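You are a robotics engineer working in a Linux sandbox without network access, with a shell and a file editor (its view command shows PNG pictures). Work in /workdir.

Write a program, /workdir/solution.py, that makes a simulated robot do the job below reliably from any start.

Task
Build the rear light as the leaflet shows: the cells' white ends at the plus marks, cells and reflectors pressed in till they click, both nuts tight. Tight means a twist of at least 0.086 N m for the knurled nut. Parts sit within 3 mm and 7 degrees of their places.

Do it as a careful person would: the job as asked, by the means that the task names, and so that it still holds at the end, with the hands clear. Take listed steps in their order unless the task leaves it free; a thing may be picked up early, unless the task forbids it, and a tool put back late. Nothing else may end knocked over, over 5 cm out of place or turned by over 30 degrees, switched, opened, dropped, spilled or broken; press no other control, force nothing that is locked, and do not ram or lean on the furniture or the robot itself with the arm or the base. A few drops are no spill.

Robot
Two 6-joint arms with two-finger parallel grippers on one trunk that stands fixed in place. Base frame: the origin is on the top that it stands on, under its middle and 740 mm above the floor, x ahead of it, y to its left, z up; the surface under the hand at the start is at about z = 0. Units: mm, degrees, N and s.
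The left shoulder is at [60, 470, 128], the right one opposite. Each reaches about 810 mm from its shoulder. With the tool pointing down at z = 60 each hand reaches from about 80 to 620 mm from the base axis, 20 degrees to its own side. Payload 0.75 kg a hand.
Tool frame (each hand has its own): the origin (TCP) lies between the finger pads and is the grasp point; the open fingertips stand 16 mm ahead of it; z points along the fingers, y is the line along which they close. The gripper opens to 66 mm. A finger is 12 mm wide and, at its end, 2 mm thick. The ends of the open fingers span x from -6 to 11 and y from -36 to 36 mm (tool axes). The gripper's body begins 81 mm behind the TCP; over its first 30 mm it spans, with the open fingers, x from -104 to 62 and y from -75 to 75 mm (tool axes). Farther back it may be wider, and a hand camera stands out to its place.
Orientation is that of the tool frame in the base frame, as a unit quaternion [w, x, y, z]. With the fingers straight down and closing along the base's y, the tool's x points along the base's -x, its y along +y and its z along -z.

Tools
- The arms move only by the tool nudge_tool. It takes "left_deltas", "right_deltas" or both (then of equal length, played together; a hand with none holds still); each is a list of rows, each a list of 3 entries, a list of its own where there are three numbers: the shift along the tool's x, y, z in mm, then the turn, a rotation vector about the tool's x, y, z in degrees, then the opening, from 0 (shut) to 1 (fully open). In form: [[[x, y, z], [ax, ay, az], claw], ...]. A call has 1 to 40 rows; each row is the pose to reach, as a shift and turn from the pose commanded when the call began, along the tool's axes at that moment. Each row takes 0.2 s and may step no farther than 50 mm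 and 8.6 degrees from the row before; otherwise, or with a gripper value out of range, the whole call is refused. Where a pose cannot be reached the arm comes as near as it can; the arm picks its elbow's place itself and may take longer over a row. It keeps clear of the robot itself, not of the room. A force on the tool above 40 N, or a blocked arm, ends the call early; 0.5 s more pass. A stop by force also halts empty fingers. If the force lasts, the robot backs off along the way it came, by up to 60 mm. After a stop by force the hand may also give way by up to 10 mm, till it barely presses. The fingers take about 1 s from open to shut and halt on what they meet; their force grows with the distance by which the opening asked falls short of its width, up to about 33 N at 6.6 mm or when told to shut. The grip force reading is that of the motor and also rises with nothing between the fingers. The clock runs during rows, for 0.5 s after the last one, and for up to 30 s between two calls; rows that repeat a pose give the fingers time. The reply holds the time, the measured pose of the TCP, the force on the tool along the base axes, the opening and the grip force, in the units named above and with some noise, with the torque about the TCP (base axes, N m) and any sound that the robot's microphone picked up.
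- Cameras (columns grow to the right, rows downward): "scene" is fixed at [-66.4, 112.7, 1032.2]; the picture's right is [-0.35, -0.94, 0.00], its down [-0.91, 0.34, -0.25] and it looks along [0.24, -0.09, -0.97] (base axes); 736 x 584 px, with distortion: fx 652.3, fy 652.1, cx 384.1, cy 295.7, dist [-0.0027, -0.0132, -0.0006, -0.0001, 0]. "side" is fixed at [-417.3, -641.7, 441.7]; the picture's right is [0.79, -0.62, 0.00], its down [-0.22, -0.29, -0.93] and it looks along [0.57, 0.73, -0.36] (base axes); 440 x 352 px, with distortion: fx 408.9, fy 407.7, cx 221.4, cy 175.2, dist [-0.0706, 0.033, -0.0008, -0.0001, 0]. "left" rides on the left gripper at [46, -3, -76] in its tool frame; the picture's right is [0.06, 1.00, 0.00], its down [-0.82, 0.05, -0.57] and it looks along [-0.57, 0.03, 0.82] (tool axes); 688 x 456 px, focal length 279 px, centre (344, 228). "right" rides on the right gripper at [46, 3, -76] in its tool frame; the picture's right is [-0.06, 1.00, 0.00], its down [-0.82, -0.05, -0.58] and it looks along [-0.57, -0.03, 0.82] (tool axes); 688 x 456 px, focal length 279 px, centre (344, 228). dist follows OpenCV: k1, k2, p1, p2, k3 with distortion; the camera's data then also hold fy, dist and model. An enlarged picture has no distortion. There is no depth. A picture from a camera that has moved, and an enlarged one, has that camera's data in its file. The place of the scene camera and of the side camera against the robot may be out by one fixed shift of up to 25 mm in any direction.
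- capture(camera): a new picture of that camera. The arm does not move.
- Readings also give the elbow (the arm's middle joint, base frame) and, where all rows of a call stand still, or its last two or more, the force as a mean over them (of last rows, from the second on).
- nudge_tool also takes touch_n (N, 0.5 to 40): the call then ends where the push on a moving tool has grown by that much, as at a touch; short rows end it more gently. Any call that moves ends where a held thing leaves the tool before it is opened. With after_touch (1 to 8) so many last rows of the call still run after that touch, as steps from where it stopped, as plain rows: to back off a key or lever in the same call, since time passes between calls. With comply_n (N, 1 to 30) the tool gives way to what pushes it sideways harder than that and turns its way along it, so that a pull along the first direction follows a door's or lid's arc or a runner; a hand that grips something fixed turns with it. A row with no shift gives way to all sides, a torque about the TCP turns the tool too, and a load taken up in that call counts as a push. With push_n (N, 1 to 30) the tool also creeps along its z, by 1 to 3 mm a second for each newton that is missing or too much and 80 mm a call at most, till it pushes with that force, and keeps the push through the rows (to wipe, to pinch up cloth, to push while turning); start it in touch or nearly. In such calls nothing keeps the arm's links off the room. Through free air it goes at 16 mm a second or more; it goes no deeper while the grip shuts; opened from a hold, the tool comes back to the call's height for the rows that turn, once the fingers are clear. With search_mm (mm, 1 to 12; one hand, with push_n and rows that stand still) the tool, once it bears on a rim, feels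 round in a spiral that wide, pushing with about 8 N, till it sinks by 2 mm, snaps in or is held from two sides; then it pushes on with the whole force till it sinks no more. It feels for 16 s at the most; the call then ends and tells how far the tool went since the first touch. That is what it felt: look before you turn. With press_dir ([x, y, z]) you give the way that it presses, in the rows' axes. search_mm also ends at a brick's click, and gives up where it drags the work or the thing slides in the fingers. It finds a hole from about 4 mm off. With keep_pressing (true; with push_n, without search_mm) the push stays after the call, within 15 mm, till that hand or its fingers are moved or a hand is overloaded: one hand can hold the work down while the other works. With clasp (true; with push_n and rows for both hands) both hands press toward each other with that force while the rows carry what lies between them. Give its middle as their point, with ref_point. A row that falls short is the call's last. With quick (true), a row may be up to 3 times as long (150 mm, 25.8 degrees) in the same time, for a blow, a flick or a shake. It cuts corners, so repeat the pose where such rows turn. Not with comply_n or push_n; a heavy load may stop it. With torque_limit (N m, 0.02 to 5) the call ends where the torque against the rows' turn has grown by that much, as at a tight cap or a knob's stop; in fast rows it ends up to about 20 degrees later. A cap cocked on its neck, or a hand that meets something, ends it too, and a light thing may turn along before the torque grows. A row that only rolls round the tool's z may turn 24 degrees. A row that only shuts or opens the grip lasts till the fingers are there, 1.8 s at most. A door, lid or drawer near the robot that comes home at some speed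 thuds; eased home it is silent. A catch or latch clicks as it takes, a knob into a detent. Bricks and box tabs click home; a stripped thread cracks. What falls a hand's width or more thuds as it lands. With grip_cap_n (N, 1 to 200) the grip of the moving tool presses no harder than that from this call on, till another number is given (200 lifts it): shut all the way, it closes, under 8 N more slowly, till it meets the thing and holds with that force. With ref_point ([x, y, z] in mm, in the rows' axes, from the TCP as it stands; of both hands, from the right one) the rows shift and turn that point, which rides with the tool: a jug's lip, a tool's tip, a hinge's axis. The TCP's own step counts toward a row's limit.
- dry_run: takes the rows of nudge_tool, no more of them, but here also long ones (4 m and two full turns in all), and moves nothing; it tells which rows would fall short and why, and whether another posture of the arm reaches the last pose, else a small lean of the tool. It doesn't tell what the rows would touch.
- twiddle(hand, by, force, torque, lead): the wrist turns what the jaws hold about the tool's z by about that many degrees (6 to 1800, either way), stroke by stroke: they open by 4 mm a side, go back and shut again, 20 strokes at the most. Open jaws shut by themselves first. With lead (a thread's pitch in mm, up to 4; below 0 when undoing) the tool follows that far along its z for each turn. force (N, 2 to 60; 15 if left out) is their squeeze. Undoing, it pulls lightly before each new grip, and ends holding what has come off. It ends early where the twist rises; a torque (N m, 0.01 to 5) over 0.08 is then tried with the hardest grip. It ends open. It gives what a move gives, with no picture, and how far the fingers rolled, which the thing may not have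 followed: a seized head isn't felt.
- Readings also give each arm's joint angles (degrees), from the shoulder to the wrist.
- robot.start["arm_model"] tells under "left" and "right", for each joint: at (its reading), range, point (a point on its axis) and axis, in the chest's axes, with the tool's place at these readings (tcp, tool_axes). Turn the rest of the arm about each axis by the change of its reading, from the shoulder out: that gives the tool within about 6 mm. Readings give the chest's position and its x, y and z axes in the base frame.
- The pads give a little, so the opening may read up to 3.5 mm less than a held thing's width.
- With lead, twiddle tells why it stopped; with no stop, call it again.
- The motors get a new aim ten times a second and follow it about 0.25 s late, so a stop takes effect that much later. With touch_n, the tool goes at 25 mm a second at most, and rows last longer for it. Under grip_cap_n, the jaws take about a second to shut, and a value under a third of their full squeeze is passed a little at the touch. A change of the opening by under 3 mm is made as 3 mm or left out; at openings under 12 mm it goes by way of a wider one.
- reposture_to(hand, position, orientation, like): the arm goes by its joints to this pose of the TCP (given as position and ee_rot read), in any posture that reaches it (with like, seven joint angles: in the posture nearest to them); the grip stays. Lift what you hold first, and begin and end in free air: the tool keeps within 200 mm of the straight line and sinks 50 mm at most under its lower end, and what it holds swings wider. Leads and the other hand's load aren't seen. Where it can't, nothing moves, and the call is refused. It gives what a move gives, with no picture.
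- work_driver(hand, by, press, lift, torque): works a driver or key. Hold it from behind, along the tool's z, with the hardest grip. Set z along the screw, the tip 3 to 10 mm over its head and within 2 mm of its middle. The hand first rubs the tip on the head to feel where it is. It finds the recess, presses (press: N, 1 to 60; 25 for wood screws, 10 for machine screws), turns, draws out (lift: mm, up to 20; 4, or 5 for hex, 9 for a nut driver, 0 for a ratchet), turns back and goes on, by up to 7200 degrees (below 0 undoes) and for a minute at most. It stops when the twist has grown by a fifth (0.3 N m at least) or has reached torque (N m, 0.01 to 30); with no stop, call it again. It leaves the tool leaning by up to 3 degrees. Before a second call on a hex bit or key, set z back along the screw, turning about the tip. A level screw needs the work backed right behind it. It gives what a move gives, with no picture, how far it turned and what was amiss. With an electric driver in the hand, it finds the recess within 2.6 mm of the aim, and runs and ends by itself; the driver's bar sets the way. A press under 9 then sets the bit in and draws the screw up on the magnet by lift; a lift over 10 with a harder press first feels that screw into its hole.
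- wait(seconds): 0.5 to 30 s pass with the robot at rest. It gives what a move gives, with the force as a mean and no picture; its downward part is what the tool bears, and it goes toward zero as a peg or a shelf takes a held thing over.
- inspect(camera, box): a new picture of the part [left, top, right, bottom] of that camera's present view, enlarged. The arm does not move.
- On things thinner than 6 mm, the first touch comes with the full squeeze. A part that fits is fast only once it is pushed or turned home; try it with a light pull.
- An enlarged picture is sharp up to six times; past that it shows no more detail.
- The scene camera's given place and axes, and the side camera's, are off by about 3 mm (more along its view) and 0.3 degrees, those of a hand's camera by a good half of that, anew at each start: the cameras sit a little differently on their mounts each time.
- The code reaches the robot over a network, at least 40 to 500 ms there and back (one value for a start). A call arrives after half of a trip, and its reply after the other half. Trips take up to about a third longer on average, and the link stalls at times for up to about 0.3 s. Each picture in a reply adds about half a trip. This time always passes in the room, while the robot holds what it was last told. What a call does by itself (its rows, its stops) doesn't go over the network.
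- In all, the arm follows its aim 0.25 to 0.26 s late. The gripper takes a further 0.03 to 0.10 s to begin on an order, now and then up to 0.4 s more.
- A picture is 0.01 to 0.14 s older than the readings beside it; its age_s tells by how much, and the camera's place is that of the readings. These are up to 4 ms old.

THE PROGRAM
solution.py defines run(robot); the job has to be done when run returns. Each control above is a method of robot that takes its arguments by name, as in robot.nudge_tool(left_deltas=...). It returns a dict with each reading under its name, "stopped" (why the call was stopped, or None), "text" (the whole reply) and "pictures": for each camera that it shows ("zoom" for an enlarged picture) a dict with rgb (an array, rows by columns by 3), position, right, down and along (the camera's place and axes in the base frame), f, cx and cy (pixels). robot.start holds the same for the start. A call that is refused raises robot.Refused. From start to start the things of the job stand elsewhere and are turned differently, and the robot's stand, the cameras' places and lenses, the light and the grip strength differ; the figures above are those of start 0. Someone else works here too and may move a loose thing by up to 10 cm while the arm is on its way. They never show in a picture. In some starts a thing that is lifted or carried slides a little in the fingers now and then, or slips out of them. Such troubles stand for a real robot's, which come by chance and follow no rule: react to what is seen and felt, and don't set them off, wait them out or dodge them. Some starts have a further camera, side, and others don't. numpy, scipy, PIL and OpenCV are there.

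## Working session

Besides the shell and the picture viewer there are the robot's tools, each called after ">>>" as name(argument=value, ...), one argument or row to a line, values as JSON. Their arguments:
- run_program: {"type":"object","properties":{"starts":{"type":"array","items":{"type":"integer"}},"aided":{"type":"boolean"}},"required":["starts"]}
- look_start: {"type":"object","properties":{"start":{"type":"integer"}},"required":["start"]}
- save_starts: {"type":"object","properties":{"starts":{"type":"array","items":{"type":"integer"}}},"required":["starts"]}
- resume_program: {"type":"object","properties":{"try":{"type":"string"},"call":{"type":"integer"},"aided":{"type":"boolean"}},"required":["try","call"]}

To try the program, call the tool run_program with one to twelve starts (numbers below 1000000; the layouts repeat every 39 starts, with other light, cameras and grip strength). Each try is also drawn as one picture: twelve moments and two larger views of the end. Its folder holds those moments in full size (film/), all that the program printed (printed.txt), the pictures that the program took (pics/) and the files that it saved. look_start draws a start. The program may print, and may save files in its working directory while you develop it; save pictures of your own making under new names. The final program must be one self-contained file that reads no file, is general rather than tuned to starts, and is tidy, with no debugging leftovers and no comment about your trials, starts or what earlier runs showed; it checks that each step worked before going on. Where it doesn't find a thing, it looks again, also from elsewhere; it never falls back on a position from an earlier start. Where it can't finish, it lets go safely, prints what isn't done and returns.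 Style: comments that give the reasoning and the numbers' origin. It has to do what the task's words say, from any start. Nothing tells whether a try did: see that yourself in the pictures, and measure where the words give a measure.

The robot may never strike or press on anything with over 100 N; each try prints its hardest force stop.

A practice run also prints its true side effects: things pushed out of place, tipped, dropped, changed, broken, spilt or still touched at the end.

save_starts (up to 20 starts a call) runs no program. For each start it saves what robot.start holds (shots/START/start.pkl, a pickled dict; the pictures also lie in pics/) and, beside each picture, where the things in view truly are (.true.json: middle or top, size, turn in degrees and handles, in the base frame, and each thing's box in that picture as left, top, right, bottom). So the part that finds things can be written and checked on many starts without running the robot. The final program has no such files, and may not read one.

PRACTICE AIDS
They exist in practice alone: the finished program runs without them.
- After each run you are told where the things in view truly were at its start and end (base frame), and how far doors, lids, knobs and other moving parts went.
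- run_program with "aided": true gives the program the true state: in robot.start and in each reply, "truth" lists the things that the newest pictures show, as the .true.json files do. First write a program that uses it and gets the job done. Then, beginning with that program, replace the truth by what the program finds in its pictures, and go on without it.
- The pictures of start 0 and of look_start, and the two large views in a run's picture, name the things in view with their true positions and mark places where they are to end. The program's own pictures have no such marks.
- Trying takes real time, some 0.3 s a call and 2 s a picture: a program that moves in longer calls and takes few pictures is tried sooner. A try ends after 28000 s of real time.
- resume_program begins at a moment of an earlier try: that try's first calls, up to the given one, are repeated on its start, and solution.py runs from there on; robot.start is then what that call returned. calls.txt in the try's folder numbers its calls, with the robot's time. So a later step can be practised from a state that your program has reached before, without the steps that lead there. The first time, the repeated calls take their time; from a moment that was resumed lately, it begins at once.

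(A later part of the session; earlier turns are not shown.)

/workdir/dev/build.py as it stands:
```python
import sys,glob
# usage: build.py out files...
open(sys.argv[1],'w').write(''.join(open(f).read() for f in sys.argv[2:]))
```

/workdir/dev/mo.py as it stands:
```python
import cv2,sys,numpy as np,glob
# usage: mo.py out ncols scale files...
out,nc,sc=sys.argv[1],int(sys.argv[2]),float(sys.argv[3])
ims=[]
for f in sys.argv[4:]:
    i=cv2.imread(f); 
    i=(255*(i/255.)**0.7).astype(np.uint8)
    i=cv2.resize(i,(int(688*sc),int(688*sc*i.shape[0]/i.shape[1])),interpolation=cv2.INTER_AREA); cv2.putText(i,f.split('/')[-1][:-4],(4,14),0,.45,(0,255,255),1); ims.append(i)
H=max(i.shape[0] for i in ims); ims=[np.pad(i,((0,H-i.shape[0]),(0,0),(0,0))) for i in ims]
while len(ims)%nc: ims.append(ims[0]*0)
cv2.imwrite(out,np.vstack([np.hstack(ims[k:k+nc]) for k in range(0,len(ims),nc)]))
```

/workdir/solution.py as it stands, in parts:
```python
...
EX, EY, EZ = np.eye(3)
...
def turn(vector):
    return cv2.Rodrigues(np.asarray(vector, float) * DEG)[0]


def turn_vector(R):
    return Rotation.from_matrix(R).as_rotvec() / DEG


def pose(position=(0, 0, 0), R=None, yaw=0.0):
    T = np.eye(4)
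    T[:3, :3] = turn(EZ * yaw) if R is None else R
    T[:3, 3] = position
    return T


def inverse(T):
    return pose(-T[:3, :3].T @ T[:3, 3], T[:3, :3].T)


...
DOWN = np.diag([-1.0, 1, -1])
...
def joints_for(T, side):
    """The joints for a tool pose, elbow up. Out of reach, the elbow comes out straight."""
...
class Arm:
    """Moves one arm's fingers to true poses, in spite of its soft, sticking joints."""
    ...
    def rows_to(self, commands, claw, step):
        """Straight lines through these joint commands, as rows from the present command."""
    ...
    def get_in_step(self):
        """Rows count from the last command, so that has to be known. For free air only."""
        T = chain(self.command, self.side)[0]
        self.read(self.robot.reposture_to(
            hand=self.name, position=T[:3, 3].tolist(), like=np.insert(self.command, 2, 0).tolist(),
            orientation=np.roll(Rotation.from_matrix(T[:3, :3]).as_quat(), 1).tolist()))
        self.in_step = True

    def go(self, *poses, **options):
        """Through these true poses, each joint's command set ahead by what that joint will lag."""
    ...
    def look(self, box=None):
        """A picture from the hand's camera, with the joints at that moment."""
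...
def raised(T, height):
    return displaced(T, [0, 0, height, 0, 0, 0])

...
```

View /workdir/dev/a.png

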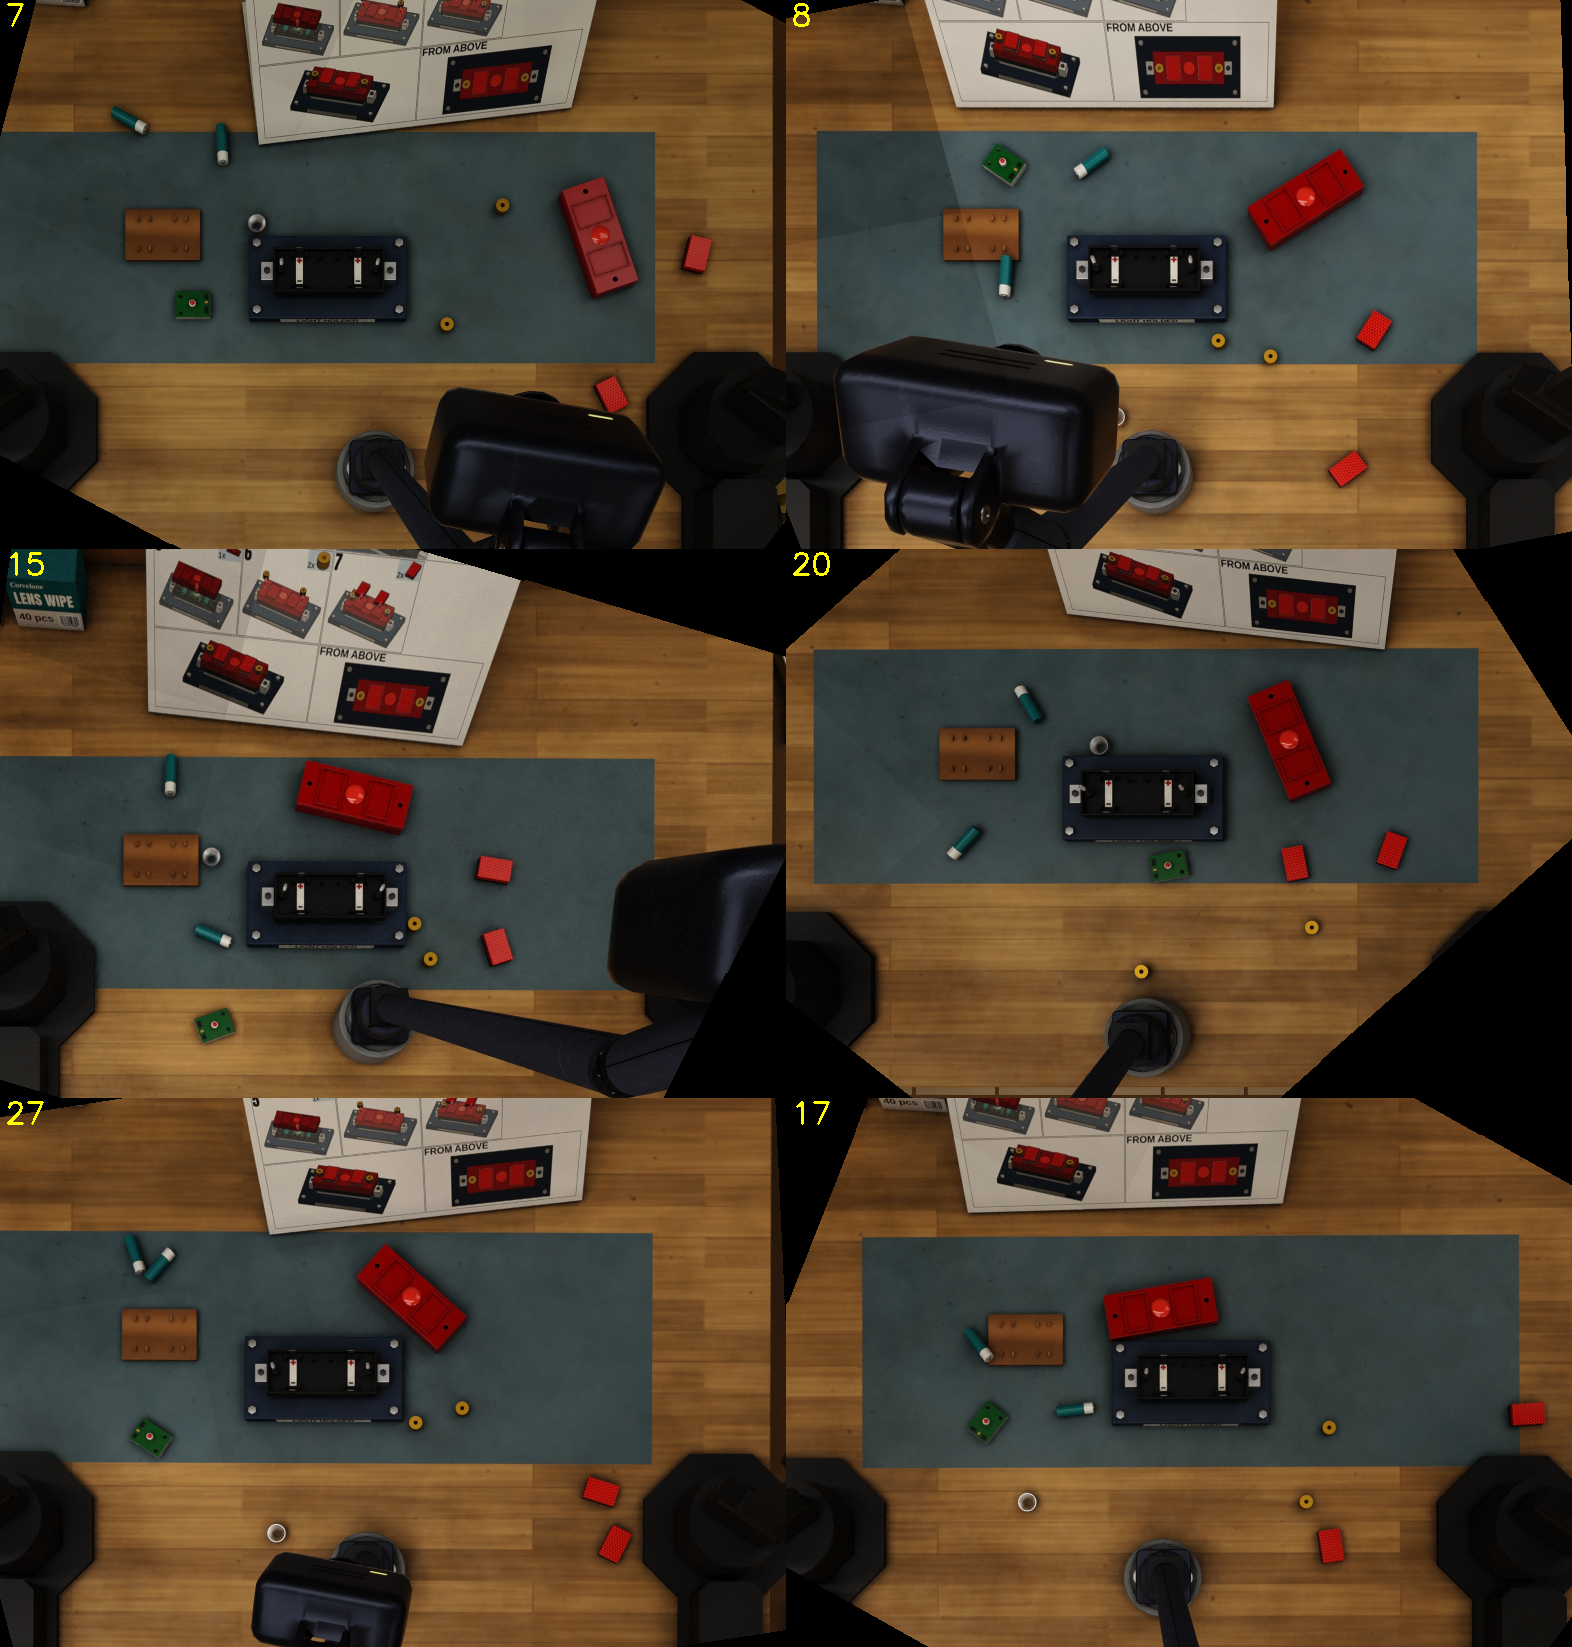

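```bash
cd /workdir && cat > dev/x_grip.py <<'EOF'

import pickle
def run(robot):
    L, R = [Arm(robot, n) for n in ("left", "right")]
    for a in (L, R): a.get_in_step()
    L.go(pose((250, 330, 260), DOWN))
    L.go(pose((250, 240, 260), turn(EX * -62) @ turn(EZ * 90) @ DOWN))
    print(L.q, L.reply["stopped"])
    out = []
    for yaw in (0, -90, 180, 90):
        R.go(pose((250, -150, 200), turn(EZ * yaw) @ DOWN)); print(R.q, R.reply["stopped"])
        v = L.look([120, 0, 560, 290]); out.append((R.q.copy(), L.q.copy()))
        robot.inspect(camera="side", box=[100, 0, 400, 240])
    pickle.dump(out, open("out.pkl", "wb"))
    # what the robot itself allows near its mast and foot
    R.go(pose((250, -150, 150), DOWN))
    for p in ((77, -25), (60, -85), (83, 13), (24, -132), (41, -330), (217, -487), (100, -40)):
        for yaw in (0, 45, 90, 135, 180, -135, -90):
            T = pose((*p, 18), turn(EZ * yaw) @ DOWN); q = joints_for(T, -1)
            if abs(q[5]) > 168: continue
            start, ps = R.rows_to([joints_for(raised(T, 100), -1), q], 1, 40)
            rows = [[(inverse(start) @ P)[:3, 3].tolist(), turn_vector((inverse(start) @ P)[:3, :3]).tolist(), .5] for P in ps][-40:]
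            r = robot.dry_run(right_deltas=rows); print(p, yaw, len(rows), r["text"][:260])
    print(r.keys())
EOF
python3 dev/build.py solution.py src/[a-d]*.py dev/x_grip.py
```

```text
(no output)
```

>>> run_program(
  starts=[20],
)

```text
start 20: the program ran to its end; ended at 35 s after 59 calls; force stops 0; side effects: none; picture: runs/014_start20/film.png
truly, at the start (base frame, mm): diode board middle [222.0, -23.0, 7.0], turned -169.0 degrees; mirror cup middle [379.0, 68.0, 5.0], turned 122.0 degrees; light cover middle [383.0, -181.0, 11.0], turned 22.0 degrees; battery cell middle [253.0, 247.0, 7.0], turned 48.0 degrees; prism reflector middle [225.0, -188.0, 5.0], turned 101.0 degrees; knurled nut middle [83.0, 13.0, 6.0], turned 13.0 degrees; battery cell middle [434.0, 161.0, 7.0], turned -59.0 degrees; prism reflector middle [242.0, -315.0, 5.0], turned -109.0 degrees; knurled nut middle [141.0, -210.0, 6.0], turned 64.0 degrees; rear light leaflet middle [626.0, -108.0, 133.0], turned -97.0 degrees
truly, at the end (base frame, mm): diode board middle [222.0, -23.0, 7.0], turned -169.0 degrees; mirror cup middle [379.0, 68.0, 5.0], turned 122.0 degrees; light cover middle [383.0, -181.0, 11.0], turned 22.0 degrees; battery cell middle [253.0, 247.0, 7.0], turned 48.0 degrees; prism reflector middle [225.0, -188.0, 5.0], turned 101.0 degrees; knurled nut middle [83.0, 13.0, 6.0], turned 13.0 degrees; battery cell middle [434.0, 161.0, 7.0], turned -59.0 degrees; prism reflector middle [242.0, -315.0, 5.0], turned -109.0 degrees; knurled nut middle [141.0, -210.0, 6.0], turned 64.0 degrees; rear light leaflet middle [626.0, -108.0, 133.0], turned -97.0 degrees
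he arm would meet the robot's body; short by 7.0 mm and 0.0 degrees; no clear posture reaches the last pose from here; it does with the tool turned by [0.0, 15.0, 0.0] degrees about the base axes)
(217, -487) 90 16 right hand would fall short: row 15, 16 (row 15: the arm would meet the robot's body; short by 24.0 mm and 0.0 degrees; no clear posture reaches the last pose from here; it does with the tool turned by [-21.0, 21.0, 0.0] degrees about the base axes)
(217, -487) 135 22 right hand would fall short: row 21, 22 (row 21: the arm would meet the robot's body; short by 11.0 mm and 0.0 degrees; no clear posture reaches the last pose from here; it does with the tool turned by [0.0, 15.0, 0.0] degrees about the base axes)
(217, -487) -135 22 right hand would fall short: row 21, 22 (row 21: the arm would meet the robot's body; short by 5.0 mm and 0.0 degrees; no clear posture reaches the last pose from here; it does with the tool turned by [0.0, 15.0, 0.0] degrees about the base axes)
(217, -487) -90 16 right hand would fall short: row 15, 16 (row 15: the arm would meet the robot's body; short by 23.0 mm and 0.0 degrees; no clear posture reaches the last pose from here; it does with the tool turned by [0.0, 30.0, 0.0] degrees about the base axes)
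(100, -40) 0 8 every row is in reach
(100, -40) 45 10 right hand would fall short: row 10 (row 10: the arm would meet the robot's body; short by 7.0 mm and 0.0 degrees; no clear posture reaches the last pose from here; it does with the tool turned by [-11.0, 11.0, 0.0] degrees about the base axes)
(100, -40) 90 16 right hand would fall short: row 16 (row 16: the arm would meet the robot's body; short by 4.0 mm and 0.0 degrees; no clear posture reaches the last pose from here; it does with the tool turned by [-11.0, 11.0, 0.0] degrees about the base axes)
(100, -40) 135 22 every row is in reach
(100, -40) 180 28 right hand would fall short: row 25, 26, 27, 28 (row 25: joint 6 at its end (1 is at the shoulder); short by 3.0 mm and 89.0 degrees; no clear posture reaches the last pose from here; it does with the tool turned by [15.0, 0.0, 0.0] degrees about the base axes
(100, -40) -135 34 right hand would fall short: row 25, 26, 27, 28, 29, 30, 31, 32, 33, 34 (row 25: joint 6 at its end (1 is at the shoulder); short by 2.0 mm and 84.0 degrees; no clear posture reaches the last pose from here; it does with the tool turned by [11.0, 11.0, 0.0] de
dict_keys(['stopped', 'text', 'right hand would fall short', 'pictures'])
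```

```bash
cd /workdir && cut -c1-220 runs/014_start20/printed.txt | head -60;  python3 dev/mo.py dev/a.png 2 1.0 $(ls runs/014_start20/pics/*zoom.png | awk 'NR%2==1')
```

```text
[ 15.55959143 -29.61980642 131.69362991  63.86889895  70.96601439
  86.1       ] None
[ 5.95884694e+01  2.33673518e+00  9.31243312e+01 -6.23403606e-03
  8.54532451e+01  5.94000000e+01] None
[ 5.91895879e+01  2.79012467e+00  9.22813521e+01 -5.51982770e-03
  8.46630933e+01  1.49200000e+02] None
[  59.22399694    2.28685449   92.08488658   -0.18704866   85.16745483
 -120.7       ] None
[ 59.22889324   2.7207057   92.14465066   0.11541712  85.57657023
 -30.8       ] None
(77, -25) 0 9 right hand would fall short: row 9 (row 9: the arm would meet the robot's body; short by 10.0 mm and 0.0 degrees; no clear posture reaches the last pose from here; it does with the tool turned by [-11.0, 11
(77, -25) 45 10 right hand would fall short: row 9, 10 (row 9: the arm would meet the robot's body; short by 27.0 mm and 0.0 degrees; no clear posture reaches the last pose from here)
(77, -25) 90 16 right hand would fall short: row 15, 16 (row 15: the arm would meet the robot's body; short by 27.0 mm and 0.0 degrees; no clear posture reaches the last pose from here)
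(77, -25) 135 22 right hand would fall short: row 22 (row 22: the arm would meet the robot's body; short by 4.0 mm and 0.0 degrees; another posture of the arm reaches the last pose)
(77, -25) 180 28 right hand would fall short: row 25, 26, 27, 28 (row 25: the arm would meet the robot's body; short by 9.0 mm and 347.0 degrees; no clear posture reaches the last pose from here; it does with the tool tu
(77, -25) -135 34 right hand would fall short: row 25, 26, 27, 28, 29, 30, 31, 32, 33, 34 (row 25: joint 6 at its end (1 is at the shoulder); short by 3.0 mm and 86.0 degrees; no clear posture reaches the last pose from 
(60, -85) 0 9 every row is in reach
(60, -85) 45 10 right hand would fall short: row 10 (row 10: the arm would meet the robot's body; short by 14.0 mm and 0.0 degrees; no clear posture reaches the last pose from here; it does with the tool turned by [0.0, 
(60, -85) 90 16 every row is in reach
(60, -85) 135 22 right hand would fall short: row 20, 21, 22 (row 20: the arm would meet the robot's body; short by 30.0 mm and 0.0 degrees; no clear posture reaches the last pose from here; it does with the tool turned 
(60, -85) 180 28 right hand would fall short: row 25, 26, 27, 28 (row 25: joint 6 at its end (1 is at the shoulder); short by 4.0 mm and 94.0 degrees; no clear posture reaches the last pose from here; it does with the to
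(60, -85) -135 34 right hand would fall short: row 25, 26, 27, 28, 29, 30, 31, 32, 33, 34 (row 25: joint 6 at its end (1 is at the shoulder); short by 3.0 mm and 87.0 degrees; no clear posture reaches the last pose from 
(83, 13) 0 9 right hand would fall short: row 9 (row 9: the arm would meet the robot's body; short by 4.0 mm and 0.0 degrees; no clear posture reaches the last pose from here; it does with the tool turned by [-15.0, 0.0,
(83, 13) 45 10 right hand would fall short: row 10 (row 10: the arm would meet the robot's body; short by 18.0 mm and 0.0 degrees; no clear posture reaches the last pose from here; it does with the tool turned by [-15.0,
(83, 13) 90 16 right hand would fall short: row 15, 16 (row 15: the arm would meet the robot's body; short by 20.0 mm and 0.0 degrees; no clear posture reaches the last pose from here)
(83, 13) 135 22 right hand would fall short: row 21, 22 (row 21: the arm would meet the robot's body; short by 9.0 mm and 0.0 degrees; no clear posture reaches the last pose from here; it does with the tool turned by [0.
(83, 13) 180 28 right hand would fall short: row 25, 26, 27, 28 (row 25: joint 6 at its end (1 is at the shoulder); short by 3.0 mm and 92.0 degrees; no clear posture reaches the last pose from here; it does with the too
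(83, 13) -135 34 right hand would fall short: row 25, 26, 27, 28, 29, 30, 31, 32, 33, 34 (row 25: joint 6 at its end (1 is at the shoulder); short by 3.0 mm and 86.0 degrees; no clear posture reaches the last pose from h
(24, -132) 0 9 every row is in reach
(24, -132) 45 10 every row is in reach
(24, -132) 90 16 every row is in reach
(24, -132) 135 22 every row is in reach
(24, -132) 180 28 right hand would fall short: row 25, 26, 27, 28 (row 25: joint 6 at its end (1 is at the shoulder); short by 4.0 mm and 100.0 degrees; another posture of the arm reaches the last pose)
(24, -132) -135 34 right hand would fall short: row 25, 26, 27, 28, 29, 30, 31, 32, 33, 34 (row 25: joint 6 at its end (1 is at the shoulder); short by 3.0 mm and 92.0 degrees; another posture of the arm reaches the last
(41, -330) 0 10 right hand would fall short: row 8, 9, 10 (row 8: the arm would meet the robot's body; short by 23.0 mm and 0.0 degrees; no clear posture reaches the last pose from here)
(41, -330) 45 10 right hand would fall short: row 8, 9, 10 (row 8: the arm would meet the robot's body; short by 22.0 mm and 0.0 degrees; no clear posture reaches the last pose from here)
(41, -330) 90 16 every row is in reach
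(41, -330) 135 22 right hand would fall short: row 20, 21, 22 (row 20: the arm would meet the robot's body; short by 20.0 mm and 0.0 degrees; no clear posture reaches the last pose from here)
(41, -330) 180 28 right hand would fall short: row 25, 26, 27, 28 (row 25: joint 6 at its end (1 is at the shoulder); short by 5.0 mm and 101.0 degrees; no clear posture reaches the last pose from here)
(41, -330) -135 34 right hand would fall short: row 25, 26, 27, 28, 29, 30, 31, 32, 33, 34 (row 25: joint 6 at its end (1 is at the shoulder); short by 4.0 mm and 86.0 degrees; no clear posture reaches the last pose from
(217, -487) 0 12 every row is in reach
(217, -487) 45 12 right hand would fall short: row 11, 12 (row 11: the arm would meet the robot's body; short by 7.0 mm and 0.0 degrees; no clear posture reaches the last pose from here; it does with the tool turned by [
(217, -487) 90 16 right hand would fall short: row 15, 16 (row 15: the arm would meet the robot's body; short by 24.0 mm and 0.0 degrees; no clear posture reaches the last pose from here; it does with the tool turned by 
(217, -487) 135 22 right hand would fall short: row 21, 22 (row 21: the arm would meet the robot's body; short by 11.0 mm and 0.0 degrees; no clear posture reaches the last pose from here; it does with the tool turned by
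(217, -487) -135 22 right hand would fall short: row 21, 22 (row 21: the arm would meet the robot's body; short by 5.0 mm and 0.0 degrees; no clear posture reaches the last pose from here; it does with the tool turned by
(217, -487) -90 16 right hand would fall short: row 15, 16 (row 15: the arm would meet the robot's body; short by 23.0 mm and 0.0 degrees; no clear posture reaches the last pose from here; it does with the tool turned by
(100, -40) 0 8 every row is in reach
(100, -40) 45 10 right hand would fall short: row 10 (row 10: the arm would meet the robot's body; short by 7.0 mm and 0.0 degrees; no clear posture reaches the last pose from here; it does with the tool turned by [-11.0
(100, -40) 90 16 right hand would fall short: row 16 (row 16: the arm would meet the robot's body; short by 4.0 mm and 0.0 degrees; no clear posture reaches the last pose from here; it does with the tool turned by [-11.0
(100, -40) 135 22 every row is in reach
(100, -40) 180 28 right hand would fall short: row 25, 26, 27, 28 (row 25: joint 6 at its end (1 is at the shoulder); short by 3.0 mm and 89.0 degrees; no clear posture reaches the last pose from here; it does with the t
(100, -40) -135 34 right hand would fall short: row 25, 26, 27, 28, 29, 30, 31, 32, 33, 34 (row 25: joint 6 at its end (1 is at the shoulder); short by 2.0 mm and 84.0 degrees; no clear posture reaches the last pose from
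dict_keys(['stopped', 'text', 'right hand would fall short', 'pictures'])
```

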